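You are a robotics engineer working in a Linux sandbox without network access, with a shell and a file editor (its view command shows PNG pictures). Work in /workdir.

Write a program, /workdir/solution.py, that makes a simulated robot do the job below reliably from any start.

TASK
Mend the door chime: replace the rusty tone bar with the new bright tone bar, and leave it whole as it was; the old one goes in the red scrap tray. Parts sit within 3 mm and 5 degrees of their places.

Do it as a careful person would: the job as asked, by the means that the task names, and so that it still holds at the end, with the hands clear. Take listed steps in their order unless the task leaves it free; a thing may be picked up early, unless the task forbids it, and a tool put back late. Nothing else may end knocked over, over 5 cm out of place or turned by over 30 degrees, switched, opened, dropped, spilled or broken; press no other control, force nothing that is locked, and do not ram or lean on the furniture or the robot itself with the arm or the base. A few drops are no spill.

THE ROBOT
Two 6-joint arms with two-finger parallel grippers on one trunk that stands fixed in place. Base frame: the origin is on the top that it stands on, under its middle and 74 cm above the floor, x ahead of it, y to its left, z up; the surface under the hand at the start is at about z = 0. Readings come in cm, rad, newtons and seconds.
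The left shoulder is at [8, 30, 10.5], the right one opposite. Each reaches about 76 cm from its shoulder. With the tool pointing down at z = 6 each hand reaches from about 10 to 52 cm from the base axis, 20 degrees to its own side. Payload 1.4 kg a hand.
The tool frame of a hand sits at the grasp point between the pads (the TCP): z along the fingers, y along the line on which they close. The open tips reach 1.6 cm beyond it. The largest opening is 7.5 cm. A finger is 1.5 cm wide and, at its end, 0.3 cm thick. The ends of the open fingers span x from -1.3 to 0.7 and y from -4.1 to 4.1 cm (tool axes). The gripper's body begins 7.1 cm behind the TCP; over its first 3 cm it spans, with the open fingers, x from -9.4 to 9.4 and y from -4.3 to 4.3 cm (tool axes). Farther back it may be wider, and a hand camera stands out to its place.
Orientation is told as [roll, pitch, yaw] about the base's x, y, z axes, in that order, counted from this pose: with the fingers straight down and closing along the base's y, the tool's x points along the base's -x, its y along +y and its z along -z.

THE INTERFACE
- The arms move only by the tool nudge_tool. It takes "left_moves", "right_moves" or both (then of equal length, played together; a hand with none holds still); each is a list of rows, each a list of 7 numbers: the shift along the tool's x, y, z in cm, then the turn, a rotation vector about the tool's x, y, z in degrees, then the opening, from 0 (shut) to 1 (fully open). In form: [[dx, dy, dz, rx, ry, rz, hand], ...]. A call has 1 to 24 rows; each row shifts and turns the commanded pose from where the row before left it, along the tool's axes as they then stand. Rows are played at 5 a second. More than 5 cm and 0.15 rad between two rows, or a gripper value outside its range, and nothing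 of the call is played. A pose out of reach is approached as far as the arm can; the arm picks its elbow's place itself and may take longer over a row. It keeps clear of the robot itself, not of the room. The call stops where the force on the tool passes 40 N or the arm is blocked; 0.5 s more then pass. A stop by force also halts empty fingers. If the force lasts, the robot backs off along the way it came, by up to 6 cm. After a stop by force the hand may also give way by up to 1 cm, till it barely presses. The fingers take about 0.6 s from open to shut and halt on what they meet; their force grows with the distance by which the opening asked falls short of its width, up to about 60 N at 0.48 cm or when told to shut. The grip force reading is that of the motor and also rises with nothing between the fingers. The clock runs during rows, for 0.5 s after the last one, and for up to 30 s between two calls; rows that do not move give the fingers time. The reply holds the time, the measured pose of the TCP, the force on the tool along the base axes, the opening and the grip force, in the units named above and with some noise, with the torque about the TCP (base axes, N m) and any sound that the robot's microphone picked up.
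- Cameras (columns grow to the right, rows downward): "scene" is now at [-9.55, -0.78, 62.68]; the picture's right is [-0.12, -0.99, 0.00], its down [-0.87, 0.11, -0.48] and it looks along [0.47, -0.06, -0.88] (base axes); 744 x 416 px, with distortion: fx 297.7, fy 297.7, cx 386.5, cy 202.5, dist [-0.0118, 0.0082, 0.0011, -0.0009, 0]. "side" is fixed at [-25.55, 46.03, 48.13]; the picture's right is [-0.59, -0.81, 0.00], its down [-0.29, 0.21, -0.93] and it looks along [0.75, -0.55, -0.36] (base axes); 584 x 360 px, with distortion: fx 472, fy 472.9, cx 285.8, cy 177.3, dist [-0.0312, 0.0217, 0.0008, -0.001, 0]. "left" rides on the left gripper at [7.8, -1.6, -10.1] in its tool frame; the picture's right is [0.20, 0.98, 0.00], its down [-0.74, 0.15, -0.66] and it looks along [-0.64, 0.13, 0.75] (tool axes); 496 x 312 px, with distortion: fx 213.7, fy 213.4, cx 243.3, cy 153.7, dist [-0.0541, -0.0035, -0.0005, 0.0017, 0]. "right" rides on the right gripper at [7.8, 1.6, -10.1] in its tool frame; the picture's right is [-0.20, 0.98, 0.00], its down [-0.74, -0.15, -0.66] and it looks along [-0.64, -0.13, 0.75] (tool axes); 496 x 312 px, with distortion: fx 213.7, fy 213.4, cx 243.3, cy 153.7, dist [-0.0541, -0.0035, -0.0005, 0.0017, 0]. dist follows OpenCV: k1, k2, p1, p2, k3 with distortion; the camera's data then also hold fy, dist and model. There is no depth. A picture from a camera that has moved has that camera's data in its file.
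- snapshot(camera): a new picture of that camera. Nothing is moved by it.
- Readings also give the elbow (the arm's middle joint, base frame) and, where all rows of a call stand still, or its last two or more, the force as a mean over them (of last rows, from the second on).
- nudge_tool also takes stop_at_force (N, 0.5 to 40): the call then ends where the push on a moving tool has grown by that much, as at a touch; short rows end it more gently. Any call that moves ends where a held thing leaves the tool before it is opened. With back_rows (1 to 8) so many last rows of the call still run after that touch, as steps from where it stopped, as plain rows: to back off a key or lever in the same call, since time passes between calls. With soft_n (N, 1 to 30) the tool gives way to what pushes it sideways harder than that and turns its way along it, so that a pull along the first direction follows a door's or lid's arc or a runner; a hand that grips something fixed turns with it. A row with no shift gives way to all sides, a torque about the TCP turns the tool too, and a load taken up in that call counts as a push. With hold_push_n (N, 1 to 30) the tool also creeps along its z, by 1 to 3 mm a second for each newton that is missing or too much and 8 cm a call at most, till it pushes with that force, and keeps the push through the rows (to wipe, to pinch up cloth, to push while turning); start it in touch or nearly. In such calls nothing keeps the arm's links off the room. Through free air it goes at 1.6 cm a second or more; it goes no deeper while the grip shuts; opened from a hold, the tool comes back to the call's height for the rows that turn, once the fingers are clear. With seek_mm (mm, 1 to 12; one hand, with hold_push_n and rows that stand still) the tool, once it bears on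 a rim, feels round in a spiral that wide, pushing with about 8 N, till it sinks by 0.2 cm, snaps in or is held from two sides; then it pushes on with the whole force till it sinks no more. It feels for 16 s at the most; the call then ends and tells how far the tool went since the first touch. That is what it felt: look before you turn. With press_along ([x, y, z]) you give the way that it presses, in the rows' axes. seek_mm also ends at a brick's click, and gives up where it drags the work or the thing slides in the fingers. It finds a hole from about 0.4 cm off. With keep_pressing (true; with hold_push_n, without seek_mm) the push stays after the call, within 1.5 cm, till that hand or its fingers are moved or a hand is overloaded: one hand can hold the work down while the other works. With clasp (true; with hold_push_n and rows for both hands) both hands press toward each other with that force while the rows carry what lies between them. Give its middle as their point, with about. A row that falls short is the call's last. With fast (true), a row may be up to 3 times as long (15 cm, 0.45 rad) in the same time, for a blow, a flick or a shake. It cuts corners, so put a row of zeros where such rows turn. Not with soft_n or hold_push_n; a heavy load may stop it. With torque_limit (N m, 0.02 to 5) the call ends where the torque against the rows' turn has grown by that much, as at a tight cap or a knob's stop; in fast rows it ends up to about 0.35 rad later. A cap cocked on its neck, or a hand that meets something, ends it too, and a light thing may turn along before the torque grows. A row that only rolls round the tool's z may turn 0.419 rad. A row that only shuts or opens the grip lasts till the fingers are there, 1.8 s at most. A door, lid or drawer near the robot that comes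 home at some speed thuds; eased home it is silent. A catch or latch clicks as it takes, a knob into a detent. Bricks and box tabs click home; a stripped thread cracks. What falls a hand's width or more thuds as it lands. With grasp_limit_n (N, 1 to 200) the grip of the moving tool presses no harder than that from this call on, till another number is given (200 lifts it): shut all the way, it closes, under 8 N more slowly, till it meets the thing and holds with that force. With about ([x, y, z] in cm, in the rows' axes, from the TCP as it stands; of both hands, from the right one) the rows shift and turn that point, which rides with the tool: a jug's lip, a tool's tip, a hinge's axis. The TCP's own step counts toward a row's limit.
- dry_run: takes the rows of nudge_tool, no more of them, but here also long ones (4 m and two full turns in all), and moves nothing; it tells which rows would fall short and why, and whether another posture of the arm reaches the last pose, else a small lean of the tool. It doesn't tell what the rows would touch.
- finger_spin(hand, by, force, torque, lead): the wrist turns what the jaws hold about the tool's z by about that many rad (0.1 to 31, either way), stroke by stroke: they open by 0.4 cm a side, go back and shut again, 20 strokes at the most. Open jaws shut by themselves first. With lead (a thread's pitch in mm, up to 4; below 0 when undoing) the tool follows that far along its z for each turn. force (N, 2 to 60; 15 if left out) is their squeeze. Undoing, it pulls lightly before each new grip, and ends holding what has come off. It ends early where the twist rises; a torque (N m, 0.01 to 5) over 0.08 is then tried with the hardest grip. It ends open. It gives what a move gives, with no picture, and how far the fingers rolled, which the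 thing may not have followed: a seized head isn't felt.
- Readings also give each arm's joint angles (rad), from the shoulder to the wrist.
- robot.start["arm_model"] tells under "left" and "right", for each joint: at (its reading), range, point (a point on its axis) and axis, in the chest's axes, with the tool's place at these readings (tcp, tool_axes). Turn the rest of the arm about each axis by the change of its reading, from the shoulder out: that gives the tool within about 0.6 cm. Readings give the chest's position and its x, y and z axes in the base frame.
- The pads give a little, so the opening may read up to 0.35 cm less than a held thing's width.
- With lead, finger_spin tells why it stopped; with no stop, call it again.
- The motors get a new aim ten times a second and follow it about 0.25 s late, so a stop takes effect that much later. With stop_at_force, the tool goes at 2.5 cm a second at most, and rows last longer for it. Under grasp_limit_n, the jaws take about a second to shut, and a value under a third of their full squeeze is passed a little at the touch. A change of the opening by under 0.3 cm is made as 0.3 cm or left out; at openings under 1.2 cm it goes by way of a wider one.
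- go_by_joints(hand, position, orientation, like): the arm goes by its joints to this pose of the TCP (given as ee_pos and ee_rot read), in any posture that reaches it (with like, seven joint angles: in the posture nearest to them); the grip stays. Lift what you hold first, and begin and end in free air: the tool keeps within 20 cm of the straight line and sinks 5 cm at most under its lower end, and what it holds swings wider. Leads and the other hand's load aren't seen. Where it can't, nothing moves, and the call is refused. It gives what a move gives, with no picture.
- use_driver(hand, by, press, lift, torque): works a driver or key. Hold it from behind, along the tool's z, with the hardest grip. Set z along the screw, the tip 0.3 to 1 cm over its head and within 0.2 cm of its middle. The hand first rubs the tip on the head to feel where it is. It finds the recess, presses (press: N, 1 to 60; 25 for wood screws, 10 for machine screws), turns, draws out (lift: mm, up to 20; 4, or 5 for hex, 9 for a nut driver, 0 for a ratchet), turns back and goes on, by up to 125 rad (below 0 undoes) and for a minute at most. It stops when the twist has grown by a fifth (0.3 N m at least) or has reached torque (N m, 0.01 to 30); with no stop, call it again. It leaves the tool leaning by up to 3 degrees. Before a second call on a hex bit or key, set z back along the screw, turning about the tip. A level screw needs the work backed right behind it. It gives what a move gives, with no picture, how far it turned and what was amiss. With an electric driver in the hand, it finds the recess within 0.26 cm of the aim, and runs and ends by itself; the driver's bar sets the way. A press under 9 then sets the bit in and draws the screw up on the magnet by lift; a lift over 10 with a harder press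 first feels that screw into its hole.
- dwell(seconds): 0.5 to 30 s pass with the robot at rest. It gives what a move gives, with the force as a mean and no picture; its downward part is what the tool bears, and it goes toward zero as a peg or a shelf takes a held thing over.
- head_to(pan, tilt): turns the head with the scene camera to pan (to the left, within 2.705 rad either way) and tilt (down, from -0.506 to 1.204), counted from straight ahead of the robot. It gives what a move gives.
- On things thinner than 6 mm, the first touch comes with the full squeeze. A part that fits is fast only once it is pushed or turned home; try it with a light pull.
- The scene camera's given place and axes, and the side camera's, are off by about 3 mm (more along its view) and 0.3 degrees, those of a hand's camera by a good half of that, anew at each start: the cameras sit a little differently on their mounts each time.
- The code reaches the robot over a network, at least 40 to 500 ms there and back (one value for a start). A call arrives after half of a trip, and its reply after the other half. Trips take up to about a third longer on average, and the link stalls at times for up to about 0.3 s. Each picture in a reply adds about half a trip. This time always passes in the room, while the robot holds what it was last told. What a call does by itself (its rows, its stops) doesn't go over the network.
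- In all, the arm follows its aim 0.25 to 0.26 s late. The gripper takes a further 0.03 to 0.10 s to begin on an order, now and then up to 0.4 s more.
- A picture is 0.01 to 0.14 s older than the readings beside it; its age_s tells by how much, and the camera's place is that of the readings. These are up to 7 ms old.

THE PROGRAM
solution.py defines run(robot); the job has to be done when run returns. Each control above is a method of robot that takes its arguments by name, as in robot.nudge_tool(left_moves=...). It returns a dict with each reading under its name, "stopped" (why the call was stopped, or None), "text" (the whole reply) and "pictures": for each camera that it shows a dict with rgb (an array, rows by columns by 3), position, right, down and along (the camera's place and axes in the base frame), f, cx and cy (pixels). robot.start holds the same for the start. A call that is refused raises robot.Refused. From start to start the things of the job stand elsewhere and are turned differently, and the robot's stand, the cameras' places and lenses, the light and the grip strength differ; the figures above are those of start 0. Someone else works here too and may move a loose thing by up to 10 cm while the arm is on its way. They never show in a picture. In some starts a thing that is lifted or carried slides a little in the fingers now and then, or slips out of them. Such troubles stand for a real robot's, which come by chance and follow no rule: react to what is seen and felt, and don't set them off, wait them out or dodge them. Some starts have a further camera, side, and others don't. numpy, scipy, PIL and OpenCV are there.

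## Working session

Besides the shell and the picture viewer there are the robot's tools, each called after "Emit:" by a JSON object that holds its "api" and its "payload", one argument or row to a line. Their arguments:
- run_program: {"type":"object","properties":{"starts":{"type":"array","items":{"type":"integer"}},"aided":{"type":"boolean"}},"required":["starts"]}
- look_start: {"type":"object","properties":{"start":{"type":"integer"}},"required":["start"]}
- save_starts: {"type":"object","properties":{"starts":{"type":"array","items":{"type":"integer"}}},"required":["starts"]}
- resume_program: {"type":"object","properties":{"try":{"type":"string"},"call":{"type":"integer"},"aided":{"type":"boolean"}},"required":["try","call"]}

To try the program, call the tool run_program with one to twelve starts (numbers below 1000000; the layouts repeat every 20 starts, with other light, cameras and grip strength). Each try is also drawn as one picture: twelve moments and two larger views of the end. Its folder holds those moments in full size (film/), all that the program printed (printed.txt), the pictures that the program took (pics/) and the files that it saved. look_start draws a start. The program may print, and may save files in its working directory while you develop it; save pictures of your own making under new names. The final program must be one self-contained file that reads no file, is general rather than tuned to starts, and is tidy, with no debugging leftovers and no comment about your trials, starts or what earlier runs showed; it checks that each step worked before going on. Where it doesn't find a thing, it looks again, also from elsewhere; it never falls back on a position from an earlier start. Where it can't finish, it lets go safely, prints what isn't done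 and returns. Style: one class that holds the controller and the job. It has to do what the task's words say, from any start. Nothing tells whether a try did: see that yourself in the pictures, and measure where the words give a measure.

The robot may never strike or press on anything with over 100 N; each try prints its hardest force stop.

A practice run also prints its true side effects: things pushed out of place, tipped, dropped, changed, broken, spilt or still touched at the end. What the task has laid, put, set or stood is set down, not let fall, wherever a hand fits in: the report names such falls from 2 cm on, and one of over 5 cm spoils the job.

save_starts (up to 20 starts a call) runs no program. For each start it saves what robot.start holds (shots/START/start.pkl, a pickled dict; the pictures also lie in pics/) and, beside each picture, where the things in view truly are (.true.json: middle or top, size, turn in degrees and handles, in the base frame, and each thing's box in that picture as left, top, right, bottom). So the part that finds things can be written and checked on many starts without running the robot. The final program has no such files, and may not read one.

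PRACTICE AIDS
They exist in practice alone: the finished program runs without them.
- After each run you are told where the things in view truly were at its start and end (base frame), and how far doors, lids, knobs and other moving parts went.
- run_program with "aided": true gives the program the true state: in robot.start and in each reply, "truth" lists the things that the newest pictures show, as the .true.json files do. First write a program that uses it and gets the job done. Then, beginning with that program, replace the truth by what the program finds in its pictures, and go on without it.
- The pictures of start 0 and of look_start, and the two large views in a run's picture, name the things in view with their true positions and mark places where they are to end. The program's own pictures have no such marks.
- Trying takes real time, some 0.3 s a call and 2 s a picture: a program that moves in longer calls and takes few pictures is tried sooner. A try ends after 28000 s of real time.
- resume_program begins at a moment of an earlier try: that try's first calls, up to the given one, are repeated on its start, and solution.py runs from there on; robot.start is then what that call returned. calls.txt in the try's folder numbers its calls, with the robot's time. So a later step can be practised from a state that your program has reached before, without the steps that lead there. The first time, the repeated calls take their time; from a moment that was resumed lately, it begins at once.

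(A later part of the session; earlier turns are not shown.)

View /tmp/a.png

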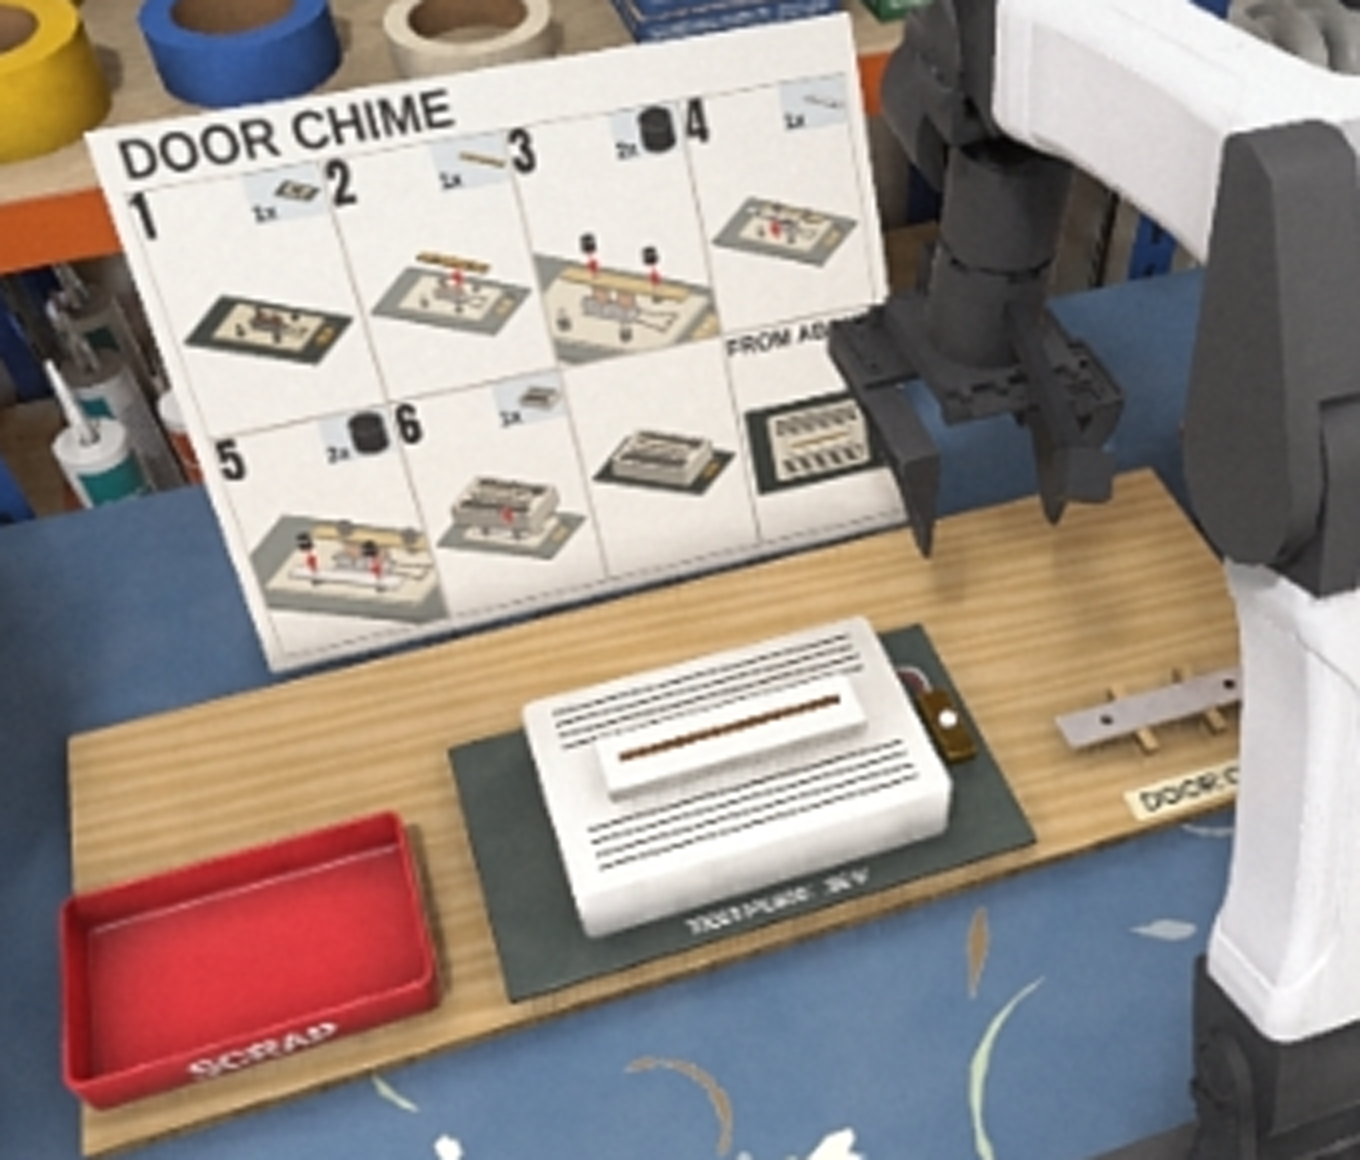

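View /tmp/b.png

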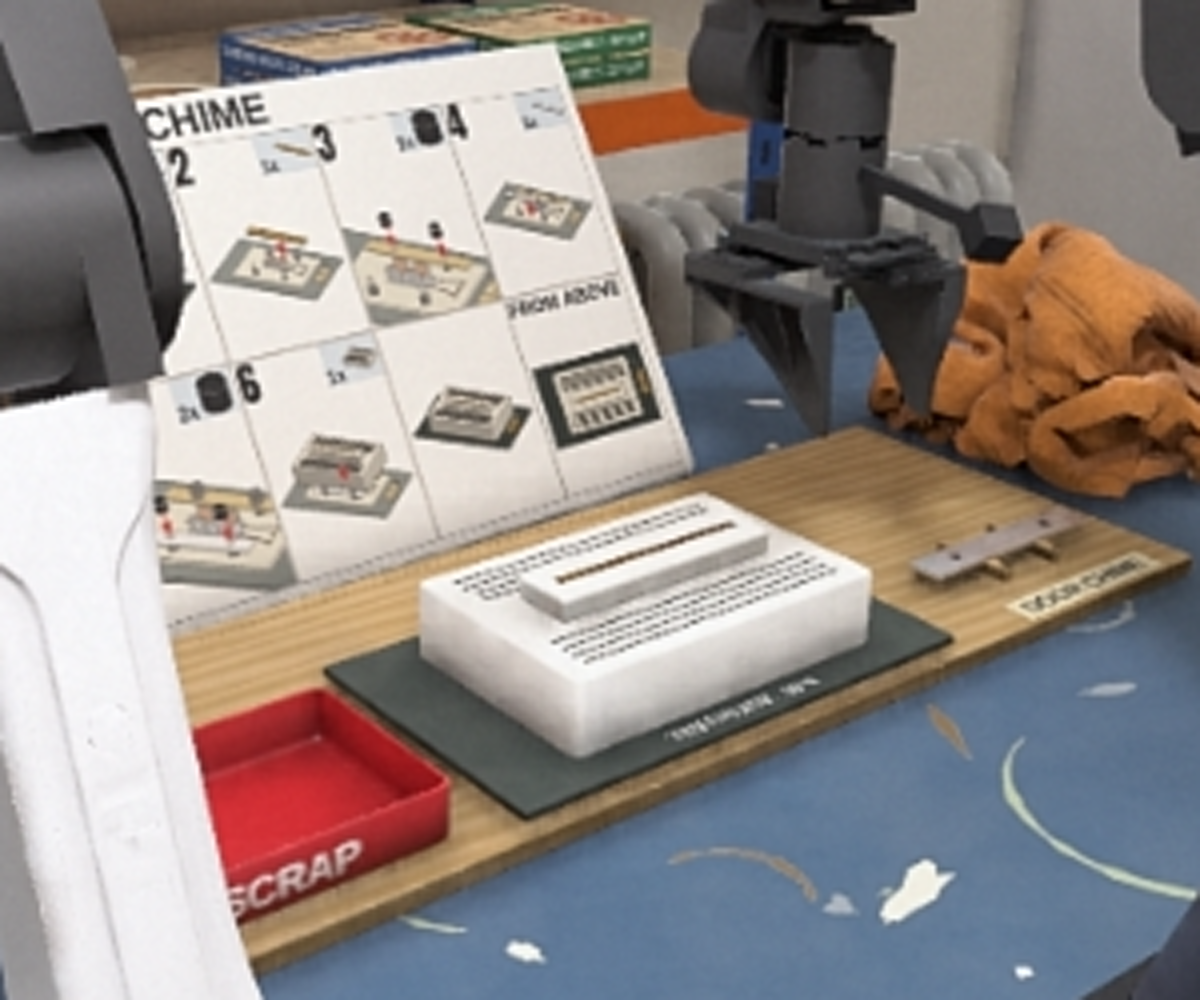

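View /tmp/c.png

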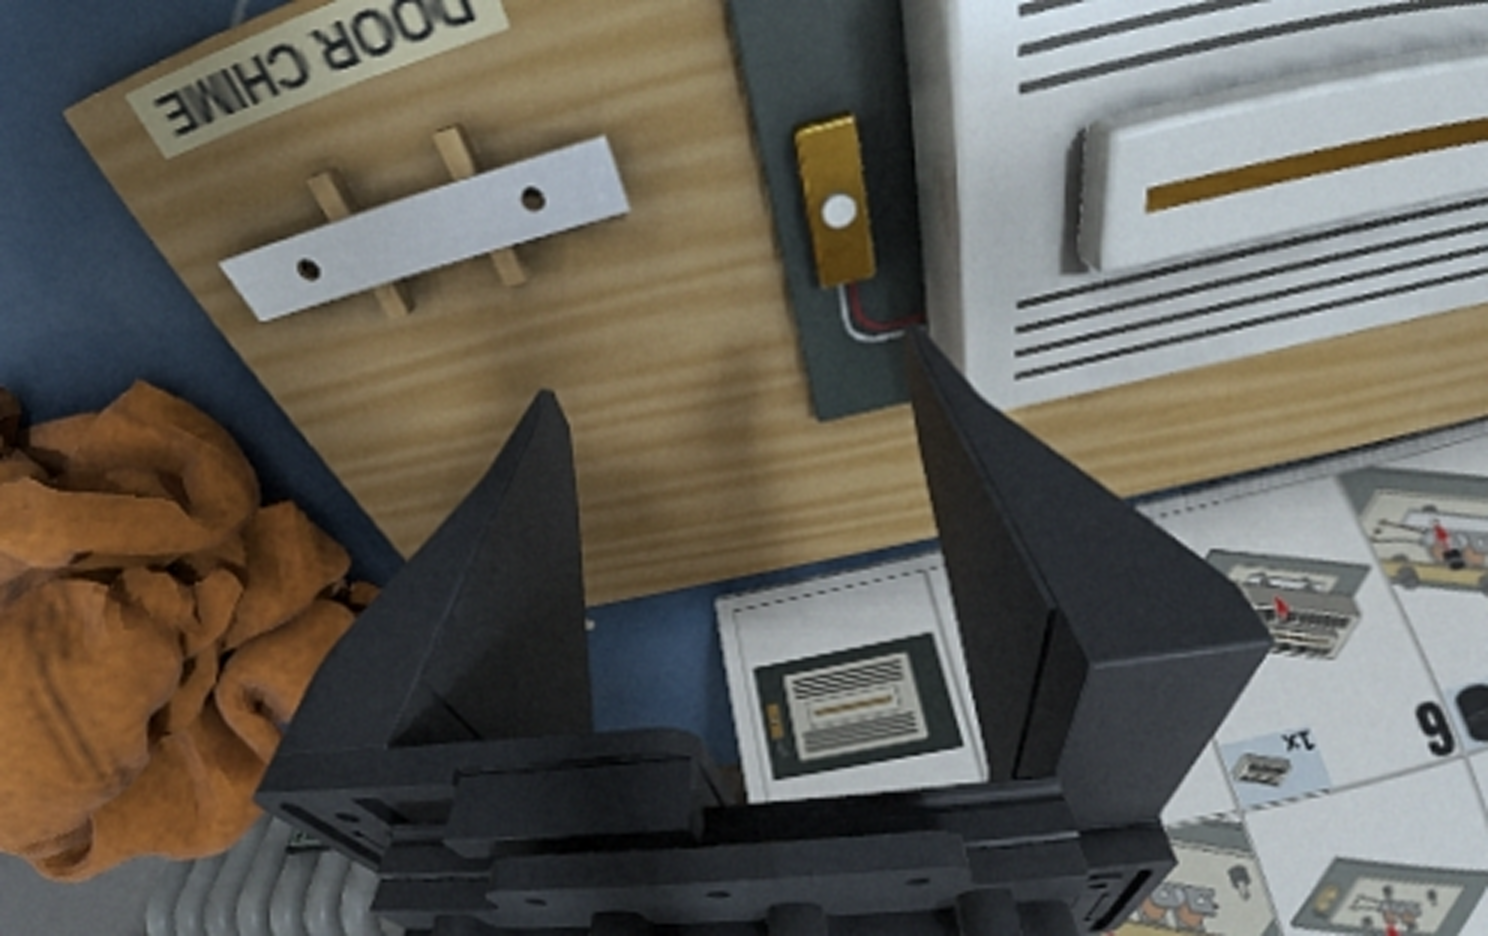

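```bash
mkdir -p /workdir/dev; cd /workdir; cat > dev/base.py <<'EOF'
import numpy as np, cv2, pickle, json, time
from scipy.spatial.transform import Rotation as Rot
R0=np.diag([-1.,1.,-1.])
def rot(rpy): return Rot.from_euler('xyz',rpy).as_matrix()@R0
def down(yaw,pitch=0,roll=0): return rot(np.radians([roll,pitch,yaw]))
class X:
    def __init__(s,robot):
        s.r=robot; s.last=robot.start; s.n=0; s.log=[]
        s.cmd={h:s.pose(h) for h in('left','right')}
        s.open={h:min(1,s.last[h+'_width']/7.49) for h in('left','right')}
    def pose(s,h): return np.array(s.last[h+'_ee_pos']),rot(s.last[h+'_ee_rot'])
    def show(s,h,tag=''):
        L=s.last
        print(tag,'t',L['t'],'cmd',np.round(s.cmd[h][0],2),'pos',L[h+'_ee_pos'],'rot',np.round(np.degrees(L[h+'_ee_rot']),1),'F',L[h+'_contact_force'],'w',L[h+'_width'],'g',L[h+'_finger_force'],'stop',L['stopped'],'pics',list(L.get('pictures',{}).keys()))
    def rows(s,h,p,R,step=3.,astep=7.,o=None):
        p0,Ra=s.cmd[h]
        rv=Rot.from_matrix(Ra.T@R).as_rotvec()
        n=int(max(1,np.ceil(np.linalg.norm(p-p0)/step),np.ceil(np.degrees(np.linalg.norm(rv))/astep)))
        out=[];Rc=Ra
        for i in range(n):
            d=Rc.T@(p-p0)/n
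            out.append([*map(float,d),*map(float,np.degrees(rv/n)),float(s.open[h] if o is None else o)])
            Rc=Rc@Rot.from_rotvec(rv/n).as_matrix()
        return out
    def move(s,h,p,R=None,step=3.,o=None,hold=0,tag='',**kw):
        p=np.array(p,float); R=s.cmd[h][1] if R is None else R
        if o is not None: s.open[h]=o
        rows=s.rows(h,p,R,step)+[[0,0,0,0,0,0,s.open[h]]]*hold
        for k in range(0,len(rows),24):
            s.last=s.r.nudge_tool(**{h+'_moves':rows[k:k+24]},**kw)
            s.keep(tag)
        s.cmd[h]=(p,R); s.show(h,tag)
        return s.last
    def grip(s,h,o,**kw):
        s.open[h]=o
        s.last=s.r.nudge_tool(**{h+'_moves':[[0,0,0,0,0,0,o]]},**kw); s.keep('grip'); s.show(h,'grip')
    def snap(s,c,tag=''):
        s.last=s.r.snapshot(camera=c); s.keep(tag); return s.last['pictures'][c]
    def keep(s,tag): s.log.append((tag,s.last))
    def save(s): pickle.dump(s.log,open('log.pkl','wb'))
    def truth(s,name,src=None):
        t=(src or s.last)['truth']
        t=t['things'] if isinstance(t,dict) else t
        return [x for x in t if x['name']==name and 'centre' in x]
EOF
cat > dev/e1.py <<'EOF'
def run(robot):
    x=X(robot)
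    try:
        c=np.array(x.truth('chime cover')[0]['centre'])
        print(c)
        x.move('right',[c[0],c[1]-6,16],down(90),tag='above')
        print(x.last['text']); print(x.last.keys())
        x.snap('right')
        x.move('right',[c[0],c[1],12],down(90),tag='above2',o=0.8)
        x.snap('right')
        x.move('right',[c[0],c[1],8.5],step=1,tag='down')
        x.snap('right')
        x.snap('side')
        x.move('right',[c[0],c[1],7.0],step=0.3,tag='touch',stop_at_force=6)
        print(x.last['text'])
        x.snap('right')
        x.grip('right',0)
        x.snap('right')
        x.snap('side')
        x.move('right',[c[0],c[1],13],step=0.5,tag='lift')
        print(x.last['text'])
        x.snap('right')
        x.snap('side')
        x.move('right',[c[0]-20,c[1],13],step=2,tag='carry')
        x.snap('scene')
        print(json.dumps(x.last['truth']))
        x.snap('side')
    finally:
        x.save()
EOF
cat dev/base.py dev/e1.py > solution.py
```

```text
(no output)
```

Emit:
{"api": "run_program", "payload": {
  "starts": [0],
  "aided": true
}}

```text
start 0: the program ran to its end; ended at 18 s after 18 calls; force stops 0; side effects: dc cover is still touched; picture: runs/002_start0/film.png
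truly, at the start (base frame, cm): bright tone bar middle [36.9, -38.5, 2.2], turned -90.0 degrees; chime cover middle [39.4, -13.0, 4.8], turned -90.0 degrees; red scrap tray top [37.4, 13.0, 1.5], turned -90.0 degrees; chime test plate middle [39.4, -13.0, 3.1], turned -90.0 degrees; red scrap tray middle [37.4, 13.0, 2.7], turned -90.0 degrees; chime repair board middle [43.4, -13.0, 1.0], turned -90.0 degrees; door chime leaflet middle [67.9, -13.4, 13.3], turned -88.0 degrees; orange crew t-shirt middle [49.1, -61.1, 4.6], its own corners (two of the hem, then the upper outer ends) [[53.4, -51.3, 0.2], [51.5, -54.5, 0.2], [45.1, -51.5, 3.1], [46.5, -51.6, 0.4]], the middle of its top edge [47.0, -67.0, 7.9], 12% lying open
truly, at the end (base frame, cm): brass tone bar middle [43.4, -13.0, 3.8], turned -90.0 degrees; bright tone bar middle [36.9, -38.5, 2.2], turned -90.0 degrees; rubber keeper middle [43.4, -9.0, 4.7], turned -90.0 degrees; rubber keeper middle [43.4, -17.0, 4.7], turned -90.0 degrees; rubber keeper middle [35.4, -9.0, 4.7], turned -90.0 degrees; rubber keeper middle [35.4, -17.0, 4.7], turned -90.0 degrees; chime cover middle [19.1, -13.0, 10.4], turned -92.0 degrees; rusty tone bar middle [35.4, -13.0, 3.8], turned -90.0 degrees; red scrap tray top [37.4, 13.0, 1.5], turned -90.0 degrees; red scrap tray middle [37.4, 13.0, 2.7], turned -90.0 degrees; chime test plate middle [39.4, -13.0, 3.1], turned -90.0 degrees; chime repair board middle [43.4, -13.0, 1.0], turned -90.0 degrees
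.4 cmd [ 39.4 -13.    7. ] pos [39.69, -13.1, 8.3] rot [-0.7  0.1 90.6] F [-0.7, -0.4, -0.2] w 3.6 g 59.5 stop None pics []
lift t 14.0 cmd [ 39.4 -13.   13. ] pos [39.47, -13.15, 13.81] rot [-0.1  0.4 90.1] F [-0.6, -0.6, -2.6] w 3.56 g 60.0 stop None pics []
t: 14.0
left_ee_pos: [39.48, 29.63, 12.04]
left_ee_rot: [-0.005, 0.021, 0.0]
left_contact_force: [-0.1, 0.3, -0.4]
left_torque: [-0.03, -0.01, 0.0]
left_width: 7.49
left_finger_force: 0.0
left_joint angles: [0.007, 0.438, 0.0, 1.311, 1.414, 1.566, 0.007]
left_elbow: [19.2, 29.91, 34.41]
right_ee_pos: [39.47, -13.15, 13.81]
right_ee_rot: [-0.002, 0.007, 1.573]
right_contact_force: [-0.6, -0.6, -2.6]
right_torque: [-0.03, -0.02, 0.02]
right_width: 3.56
right_finger_force: 60.0
right_joint angles: [0.569, 0.508, 0.0, 1.134, 1.501, 1.578, -1.004]
right_elbow: [18.5, -22.0, 33.61]
right joints allow a turn about the tool's z of: [0.349, -1.047]
chest position: [-0.01, -0.01, 10.49]
chest axes: [[1.0, 0.0, 0.0], [0.0, 1.0, 0.0], [0.0, 0.0, 1.0]]
head pan, tilt: [-0.12, 1.073]
heard: pop
carry t 17.1 cmd [ 19.4 -13.   13. ] pos [19.56, -12.99, 13.89] rot [ 0.1  0.4 90.1] F [1.1, -0.6, -1.4] w 3.56 g 60.2 stop None pics []
[{"name": "brass tone bar", "centre": [43.4, -13.0, 3.8], "size": [16.0, 2.2, 0.3], "yaw": -90.0, "tilt": 0, "foot_top_z": [3.6, 3.9]}, {"name": "bright tone bar", "centre": [36.9, -38.5, 2.2], "size": [13.5, 2.2, 0.3], "yaw": -90.0, "tilt": 0, "foot_top_z": [2.0, 2.3]}, {"name": "rubber keeper", "centre": [35.4, -9.0, 4.7], "size": [1.6, 1.6, 1.5], "yaw": -90.0, "tilt": 0, "foot_top_z": [3.9, 5.4]}, {"name": "rubber keeper", "centre": [35.4, -17.0, 4.7], "size": [1.6, 1.6, 1.5], "yaw": -90.0, "tilt": 0, "foot_top_z": [3.9, 5.4]}, {"name": "chime cover", "centre": [19.1, -13.0, 10.4], "size": [20.0, 13.0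, 5.6], "yaw": -92.0, "tilt": 1, "foot_top_z": [7.3, 13.5]}, {"name": "rusty tone bar", "centre": [35.4, -13.0, 3.8], "size": [13.5, 2.2, 0.3], "yaw": -90.0, "tilt": 0, "foot_top_z": [3.6, 3.9]}, {"name": "red scrap tray", "top": [37.4, 13.0, 1.5], "size": [16.2, 10.2], "yaw": -90.0}, {"name": "red scrap tray", "centre": [37.4, 13.0, 2.7], "size": [17.0, 11.0, 3.0], "yaw": -90.0, "tilt": 0, "foot_top_z": [1.2, 4.2]}, {"name": "chime test plate", "centre": [39.4, -13.0, 3.1], "size": [29.0, 17.0, 3.8], "yaw": -90.0, "tilt": 0, "foot_top_z": [1.2, 5.0]}, {"name": "chime repair board", "centre": [43.4, -13.0, 1.0], "size": [70.0, 26.5, 2.0], "yaw": -90.0, "tilt": 0, "foot_top_z": [0.0, 2.0]}]
```

```bash
cd /workdir; ls runs/002_start0 runs/002_start0/pics; cat runs/002_start0/calls.txt; grep -v '^left\|^chest\|^head' runs/002_start0/printed.txt | cut -c1-260 | head -50
```

```text
runs/002_start0:
calls.txt
film
film.png
log.pkl
pics
printed.txt
solution.py

runs/002_start0/pics:
000_left.json
000_left.png
000_right.json
000_right.png
000_scene.json
000_scene.png
000_side.json
000_side.png
002_right.json
002_right.png
004_right.json
004_right.png
007_right.json
007_right.png
008_side.json
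008_side.png
010_right.json
010_right.png
012_right.json
012_right.png
013_side.json
013_side.png
016_right.json
016_right.png
017_side.json
017_side.png
019_scene.json
019_scene.png
020_side.json
020_side.png
1 3.2 s nudge_tool
2 3.4 s snapshot
3 4.7 s nudge_tool
4 4.9 s snapshot
5 6.4 s nudge_tool
6 6.6 s snapshot
7 6.8 s snapshot
8 8.6 s nudge_tool
9 8.7 s snapshot
10 10.4 s nudge_tool
11 10.6 s snapshot
12 10.8 s snapshot
13 14.0 s nudge_tool
14 14.2 s snapshot
15 14.4 s snapshot
16 17.1 s nudge_tool
17 17.3 s snapshot
18 17.6 s snapshot
[ 39.4 -13.    4.8]
above t 3.2 cmd [ 39.4 -19.   16. ] pos [39.58, -19.11, 15.77] rot [ 0.  -0.1 89.5] F [1.7, 0.6, 0.5] w 7.49 g 0.0 stop None pics []
t: 3.2
right_ee_pos: [39.58, -19.11, 15.77]
right_ee_rot: [0.0, -0.002, 1.562]
right_contact_force: [1.7, 0.6, 0.5]
right_torque: [-0.01, 0.0, 0.01]
right_width: 7.49
right_finger_force: 0.0
right_joint angles: [0.426, 0.396, 0.0, 1.218, 1.527, 1.569, -1.136]
right_elbow: [17.11, -24.99, 34.89]
right joints allow a turn about the tool's z of: [0.175, -0.873]
dict_keys(['stopped', 'text', 't', 'left_ee_pos', 'left_ee_rot', 'left_contact_force', 'left_torque', 'left_width', 'left_finger_force', 'left_joint angles', 'left_elbow', 'right_ee_pos', 'right_ee_rot', 'right_contact_force', 'right_torque', 'right_width', 'r
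above2 t 4.7 cmd [ 39.4 -13.   12. ] pos [39.38, -13.18, 12.24] rot [-0.2 -0.3 90.1] F [0.2, -0.1, 1.0] w 6.01 g 0.1 stop None pics []
down t 6.4 cmd [ 39.4 -13.    8.5] pos [39.42, -13.1, 8.6] rot [ 0.1 -0.2 90.1] F [-0.1, -0.7, -0.4] w 6.01 g 0.1 stop None pics []
touch t 8.6 cmd [ 39.4 -13.    7. ] pos [39.41, -13.13, 8.27] rot [-0.1 -0.2 90. ] F [-0.6, 0.4, 1.3] w 6.01 g 0.0 stop stopped in row 5 (right hand): the force on the tool changed by as much as was asked; the commanded pose now lies on the row's line, as far 
t: 8.6
right_ee_pos: [39.41, -13.13, 8.27]
right_ee_rot: [-0.002, -0.004, 1.571]
right_contact_force: [-0.6, 0.4, 1.3]
right_torque: [-0.04, -0.02, 0.06]
right_width: 6.01
right_finger_force: 0.0
right_joint angles: [0.565, 0.487, 0.0, 1.386, 1.265, 1.569, -1.005]
right_elbow: [18.1, -22.31, 33.8]
right joints allow a turn about the tool's z of: [3.142, -1.047]
stopped in row 5 (right hand): the force on the tool changed by as much as was asked; the commanded pose now lies on the row's line, as far along as the tool got
grip t 10.4 cmd [ 39.4 -13.    7. ] pos [39.69, -13.1, 8.3] rot [-0.7  0.1 90.6] F [-0.7, -0.4, -0.2] w 3.6 g 59.5 stop None pics []
lift t 14.0 cmd [ 39.4 -13.   13. ] pos [39.47, -13.15, 13.81] rot [-0.1  0.4 90.1] F [-0.6, -0.6, -2.6] w 3.56 g 60.0 stop None pics []
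t: 14.0
right_ee_pos: [39.47, -13.15, 13.81]
right_ee_rot: [-0.002, 0.007, 1.573]
right_contact_force: [-0.6, -0.6, -2.6]
right_torque: [-0.03, -0.02, 0.02]
right_width: 3.56
right_finger_force: 60.0
right_joint angles: [0.569, 0.508, 0.0, 1.134, 1.501, 1.578, -1.004]
right_elbow: [18.5, -22.0, 33.61]
right joints allow a turn about the tool's z of: [0.349, -1.047]
heard: pop
carry t 17.1 cmd [ 19.4 -13.   13. ] pos [19.56, -12.99, 13.89] rot [ 0.1  0.4 90.1] F [1.1, -0.6, -1.4] w 3.56 g 60.2 stop None pics []
[{"name": "brass tone bar", "centre": [43.4, -13.0, 3.8], "size": [16.0, 2.2, 0.3], "yaw": -90.0, "tilt": 0, "foot_top_z": [3.6, 3.9]}, {"name": "bright tone bar", "centre": [36.9, -38.5, 2.2], "size": [13.5, 2.2, 0.3], "yaw": -90.0, "tilt": 0, "foot_top_z": [
```

View /workdir/runs/002_start0/film.png

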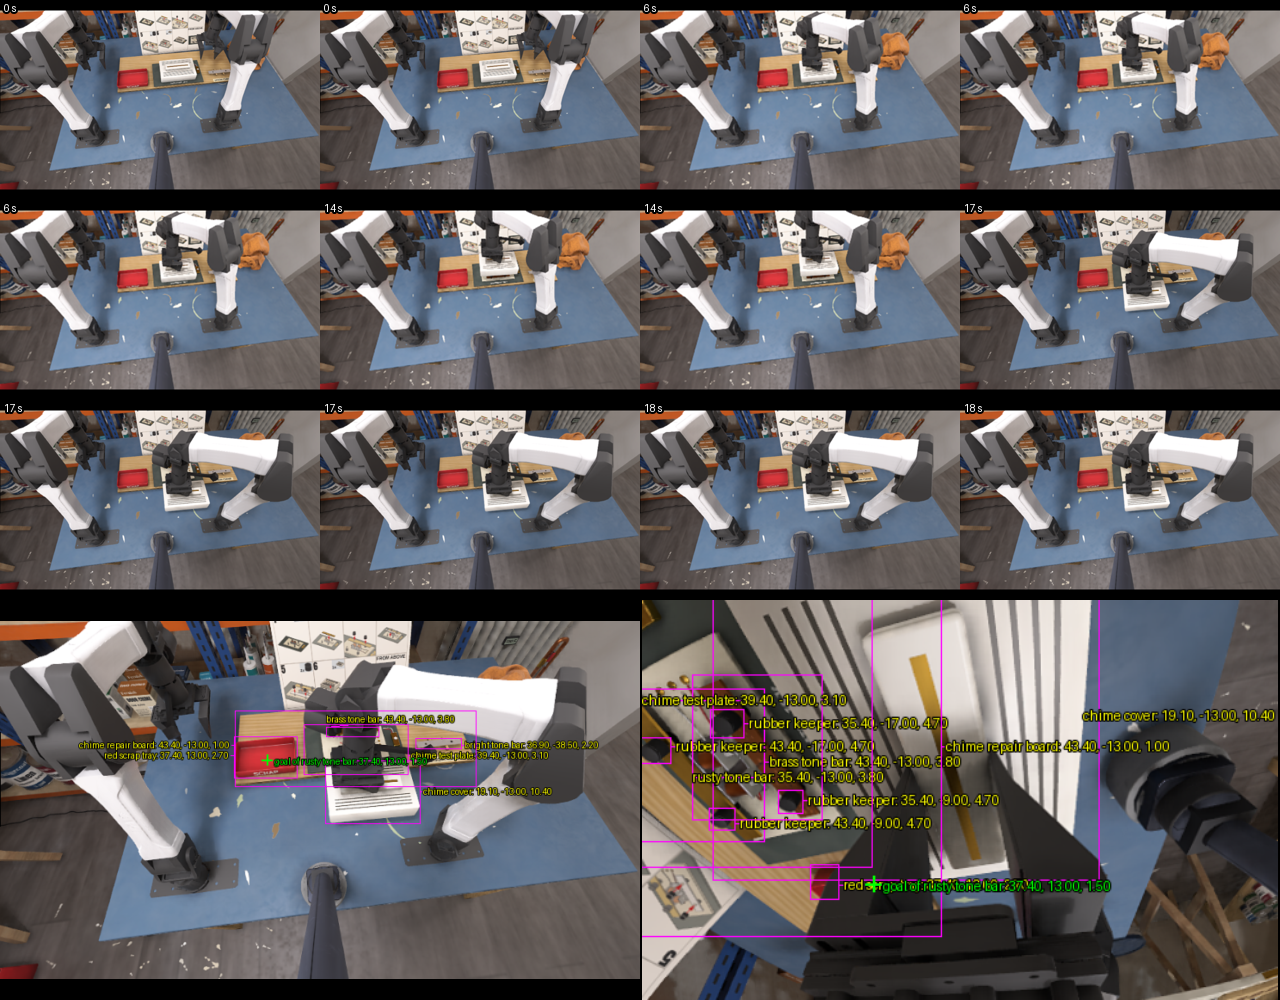

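```bash
cd /workdir; cat > dev/e2.py <<'EOF'
def run(robot):
    x=X(robot)
    try:
        x.open['right']=0
        x.cmd['right']=(np.array([19.4,-13,13.9]),down(90))
        x.move('right',[19.4,-13,8],step=1,tag='lower')
        x.move('right',[19.4,-13,5],step=0.3,tag='touch',stop_at_force=6)
        x.cmd['right']=(np.array([19.4,-13,x.pose('right')[0][2]]),down(90))
        x.snap('right');x.snap('side')
        x.grip('right',0.8)
        x.move('right',[19.4,-13,13],step=1,tag='up')
        x.move('right',[37,-11,14],tag='view')
        x.snap('right')
        x.move('right',[35.4,-12,9],tag='view')
        x.snap('right');x.snap('side')
        x.move('right',[39.4,-10,10],down(90,pitch=-0),tag='view')
        x.snap('right')
        x.move('right',[39.4,-13,10],down(0),tag='view')
        x.snap('right')
        x.move('right',[35,-13,8],down(0),tag='view')
        x.snap('right')
        x.move('right',[35,-35,16],down(0),tag='view')
        x.snap('scene');x.snap('side')
        print(json.dumps(x.last['truth']))
    finally:
        x.save()
EOF
cat dev/base.py dev/e2.py > solution.py
cat > dev/mont.py <<'EOF'
import sys,cv2,numpy as np
out=sys.argv[1]; sc=float(sys.argv[2]); nc=int(sys.argv[3]); fs=sys.argv[4:]
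ims=[]
for f in fs:
    i=cv2.imread(f); i=cv2.resize(i,None,fx=sc,fy=sc,interpolation=cv2.INTER_CUBIC)
    cv2.putText(i,f.split('/')[-1][:-4],(4,14),0,0.5,(0,255,255),1); ims.append(i)
H=max(i.shape[0] for i in ims);W=max(i.shape[1] for i in ims)
ims=[cv2.copyMakeBorder(i,0,H-i.shape[0],0,W-i.shape[1],0) for i in ims]
while len(ims)%nc: ims.append(np.zeros_like(ims[0]))
cv2.imwrite(out,np.vstack([np.hstack(ims[j:j+nc]) for j in range(0,len(ims),nc)]))
EOF
cd runs/002_start0/pics; python3 /workdir/dev/mont.py /tmp/a.png 1.3 2 002_right.png 004_right.png 010_right.png 016_right.png
```

```text
(no output)
```

Emit:
{"api": "resume_program", "payload": {
  "try": "002_start0",
  "call": 16,
  "aided": true
}}

```text
start 0: the program ran to its end; ended at 38 s after 20 calls; force stops 0; side effects: none; picture: runs/003_start0/film.png
truly, at the start (base frame, cm): bright tone bar middle [36.9, -38.5, 2.2], turned -90.0 degrees; chime cover middle [39.4, -13.0, 4.8], turned -90.0 degrees; red scrap tray top [37.4, 13.0, 1.5], turned -90.0 degrees; chime test plate middle [39.4, -13.0, 3.1], turned -90.0 degrees; red scrap tray middle [37.4, 13.0, 2.7], turned -90.0 degrees; chime repair board middle [43.4, -13.0, 1.0], turned -90.0 degrees; door chime leaflet middle [67.9, -13.4, 13.3], turned -88.0 degrees; orange crew t-shirt middle [49.1, -61.1, 4.6], its own corners (two of the hem, then the upper outer ends) [[53.4, -51.3, 0.2], [51.5, -54.5, 0.2], [45.1, -51.5, 3.1], [46.5, -51.6, 0.4]], the middle of its top edge [47.0, -67.0, 7.9], 12% lying open
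truly, at the end (base frame, cm): brass tone bar middle [43.4, -13.0, 3.8], turned -90.0 degrees; bright tone bar middle [36.9, -38.5, 2.2], turned -90.0 degrees; rubber keeper middle [43.4, -9.0, 4.7], turned -90.0 degrees; rubber keeper middle [43.4, -17.0, 4.7], turned -90.0 degrees; rubber keeper middle [35.4, -9.0, 4.7], turned -90.0 degrees; rubber keeper middle [35.4, -17.0, 4.7], turned -90.0 degrees; chime cover middle [19.2, -12.9, 2.8], turned -92.0 degrees; rusty tone bar middle [35.4, -13.0, 3.8], turned -90.0 degrees; red scrap tray top [37.4, 13.0, 1.5], turned -90.0 degrees; red scrap tray middle [37.4, 13.0, 2.7], turned -90.0 degrees; chime test plate middle [39.4, -13.0, 3.1], turned -90.0 degrees; chime repair board middle [43.4, -13.0, 1.0], turned -90.0 degrees; orange crew t-shirt middle [49.1, -61.1, 4.6], its own corners (two of the hem, then the upper outer ends) [[53.4, -51.3, 0.2], [51.5, -54.5, 0.2], [45.1, -51.5, 3.1], [46.5, -51.6, 0.4]], the middle of its top edge [47.0, -67.0, 7.9], 12% lying open; door chime leaflet middle [67.9, -13.4, 13.3], turned -88.0 degrees
] rot [-0.3  0.3 90. ] F [-2.2, -0.9, -1.2] w 5.98 g 0.1 stop None pics []
view t 33.6 cmd [ 39.4 -13.   10. ] pos [39.33, -13.01, 9.77] rot [-0.2  0.4  0.4] F [-0.7, 0.0, -0.3] w 5.98 g 0.2 stop None pics []
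view t 34.9 cmd [ 35. -13.   8.] pos [35.08, -13.2, 7.76] rot [-0.2  0.4  0. ] F [1.7, 0.3, 0.1] w 5.98 g 0.1 stop None pics []
view t 37.5 cmd [ 35. -35.  16.] pos [34.88, -35.08, 16.23] rot [-0.7 -0.1 -0.1] F [-1.9, 0.6, -0.7] w 5.98 g 0.1 stop None pics []
[{"name": "brass tone bar", "centre": [43.4, -13.0, 3.8], "size": [16.0, 2.2, 0.3], "yaw": -90.0, "tilt": 0, "foot_top_z": [3.6, 3.9]}, {"name": "bright tone bar", "centre": [36.9, -38.5, 2.2], "size": [13.5, 2.2, 0.3], "yaw": -90.0, "tilt": 0, "foot_top_z": [2.0, 2.3]}, {"name": "rubber keeper", "centre": [43.4, -9.0, 4.7], "size": [1.6, 1.6, 1.5], "yaw": -90.0, "tilt": 0, "foot_top_z": [3.9, 5.4]}, {"name": "rubber keeper", "centre": [43.4, -17.0, 4.7], "size": [1.6, 1.6, 1.5], "yaw": -90.0, "tilt": 0, "foot_top_z": [3.9, 5.4]}, {"name": "rubber keeper", "centre": [35.4, -9.0, 4.7], "size": [1.6, 1.6, 1.5], "yaw": -90.0, "tilt": 0, "foot_top_z": [3.9, 5.4]}, {"name": "rubber keeper", "centre": [35.4, -17.0, 4.7], "size": [1.6, 1.6, 1.5], "yaw": -90.0, "tilt": 0, "foot_top_z": [3.9, 5.4]}, {"name": "chime cover", "centre": [19.2, -12.9, 2.8], "size": [20.0, 13.0, 5.6], "yaw": -92.0, "tilt": 0, "foot_top_z": [0.0, 5.6]}, {"name": "rusty tone bar", "centre": [35.4, -13.0, 3.8], "size": [13.5, 2.2, 0.3], "yaw": -90.0, "tilt": 0, "foot_top_z": [3.6, 3.9]}, {"name": "red scrap tray", "top": [37.4, 13.0, 1.5], "size": [16.2, 10.2], "yaw": -90.0}, {"name": "red scrap tray", "centre": [37.4, 13.0, 2.7], "size": [17.0, 11.0, 3.0], "yaw": -90.0, "tilt": 0, "foot_top_z": [1.2, 4.2]}, {"name": "chime test plate", "centre": [39.4, -13.0, 3.1], "size": [29.0, 17.0, 3.8], "yaw": -90.0, "tilt": 0, "foot_top_z": [1.2, 5.0]}, {"name": "chime repair board", "centre": [43.4, -13.0, 1.0], "size": [70.0, 26.5, 2.0], "yaw": -90.0, "tilt":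 0, "foot_top_z": [0.0, 2.0]}, {"name": "orange crew t-shirt", "centre": [49.1, -61.1, 4.6], "corners": [[59.3, -51.6, 1.5], [39.6, -53.1, 0.5], [37.4, -65.7, 1.0], [57.8, -69.8, 6.8]], "top_z": 14.1, "own_corners": [[53.4, -51.3, 0.2], [51.5, -54.5, 0.2], [45.1, -51.5, 3.1], [46.5, -51.6, 0.4]], "lies_open": 0.12, "neck": [47.0, -67.0, 7.9]}, {"name": "door chime leaflet", "centre": [67.9, -13.4, 13.3], "size": [42.0, 19.3, 26.5], "yaw": -88.0, "tilt": 0, "foot_top_z": [0.0, 26.5]}]
```

View /tmp/a.png

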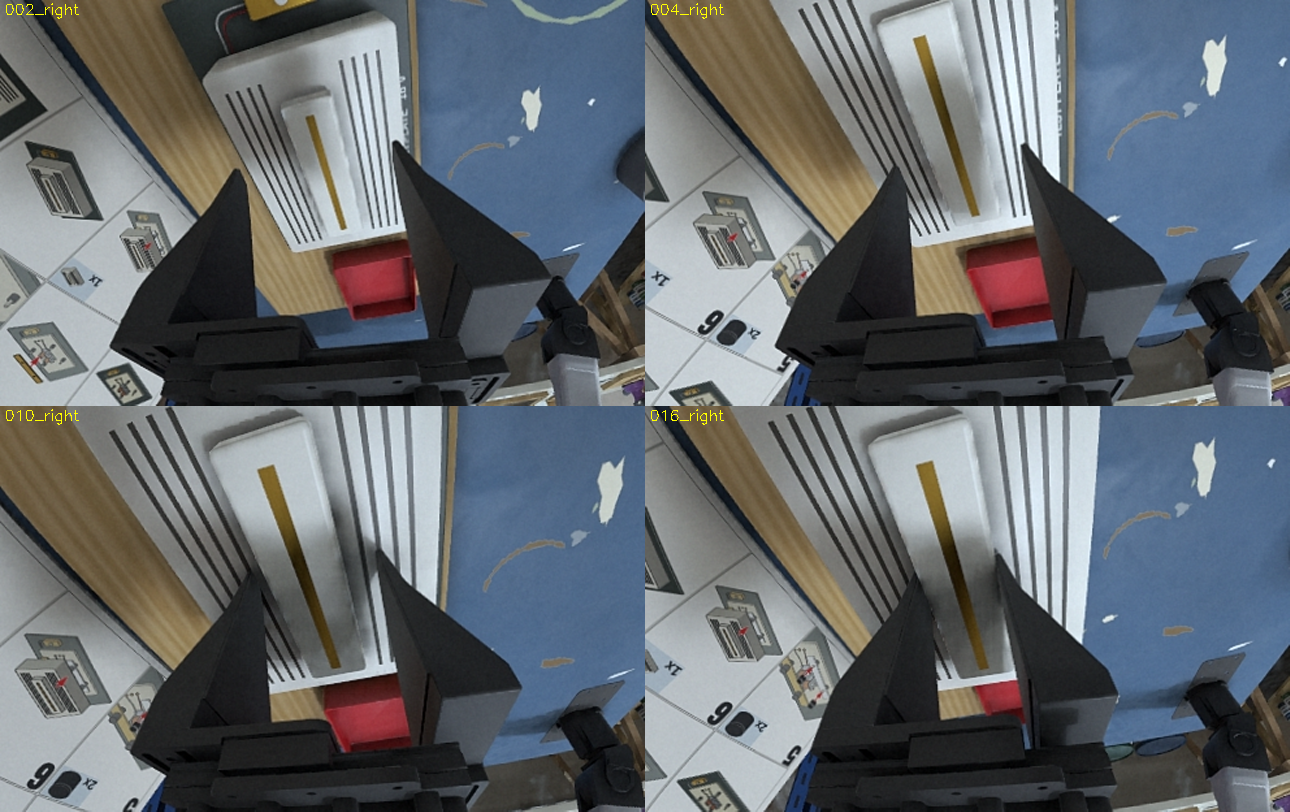

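```bash
cd /workdir/runs/003_start0; cut -c1-230 printed.txt | head -14; cd pics; ls *.png; python3 /workdir/dev/mont.py /tmp/a.png 1.6 2 $(ls *_right.png | tail -5 | head -4)
```

```text
lower t 19.0 cmd [ 19.4 -13.    8. ] pos [19.43, -12.98, 8.27] rot [-0.1  0.  90. ] F [0.1, -0.4, -1.5] w 3.56 g 60.0 stop None pics []
touch t 21.6 cmd [ 19.4 -13.    5. ] pos [19.5, -12.82, 6.33] rot [-0.3 -0.2 90.2] F [0.8, 0.6, 0.8] w 3.56 g 59.9 stop stopped in row 10 (right hand): the force on the tool changed by as much as was asked; the commanded pose now 
grip t 23.2 cmd [ 19.4  -13.     6.33] pos [19.52, -12.84, 6.33] rot [-0.3 -0.2 90.1] F [1.1, 0.6, -0.8] w 5.98 g 0.0 stop None pics []
up t 25.3 cmd [ 19.4 -13.   13. ] pos [19.43, -13.06, 12.78] rot [ 0.1  0.5 90. ] F [-0.1, -1.1, -1.6] w 5.98 g 0.0 stop None pics []
view t 27.3 cmd [ 37. -11.  14.] pos [37.08, -11.0, 14.04] rot [-0.4  0.2 90.1] F [-2.2, -1.9, -2.0] w 5.98 g 0.1 stop None pics []
view t 28.6 cmd [ 35.4 -12.    9. ] pos [35.64, -12.06, 8.87] rot [-0.1  0.4 90. ] F [1.0, 1.1, 0.4] w 5.98 g 0.0 stop None pics []
view t 30.1 cmd [ 39.4 -10.   10. ] pos [39.31, -10.09, 10.01] rot [-0.3  0.3 90. ] F [-2.2, -0.9, -1.2] w 5.98 g 0.1 stop None pics []
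view t 33.6 cmd [ 39.4 -13.   10. ] pos [39.33, -13.01, 9.77] rot [-0.2  0.4  0.4] F [-0.7, 0.0, -0.3] w 5.98 g 0.2 stop None pics []
view t 34.9 cmd [ 35. -13.   8.] pos [35.08, -13.2, 7.76] rot [-0.2  0.4  0. ] F [1.7, 0.3, 0.1] w 5.98 g 0.1 stop None pics []
view t 37.5 cmd [ 35. -35.  16.] pos [34.88, -35.08, 16.23] rot [-0.7 -0.1 -0.1] F [-1.9, 0.6, -0.7] w 5.98 g 0.1 stop None pics []
[{"name": "brass tone bar", "centre": [43.4, -13.0, 3.8], "size": [16.0, 2.2, 0.3], "yaw": -90.0, "tilt": 0, "foot_top_z": [3.6, 3.9]}, {"name": "bright tone bar", "centre": [36.9, -38.5, 2.2], "size": [13.5, 2.2, 0.3], "yaw": -90
023_right.png
024_side.png
029_right.png
031_right.png
032_side.png
034_right.png
037_right.png
039_right.png
041_scene.png
042_side.png
```

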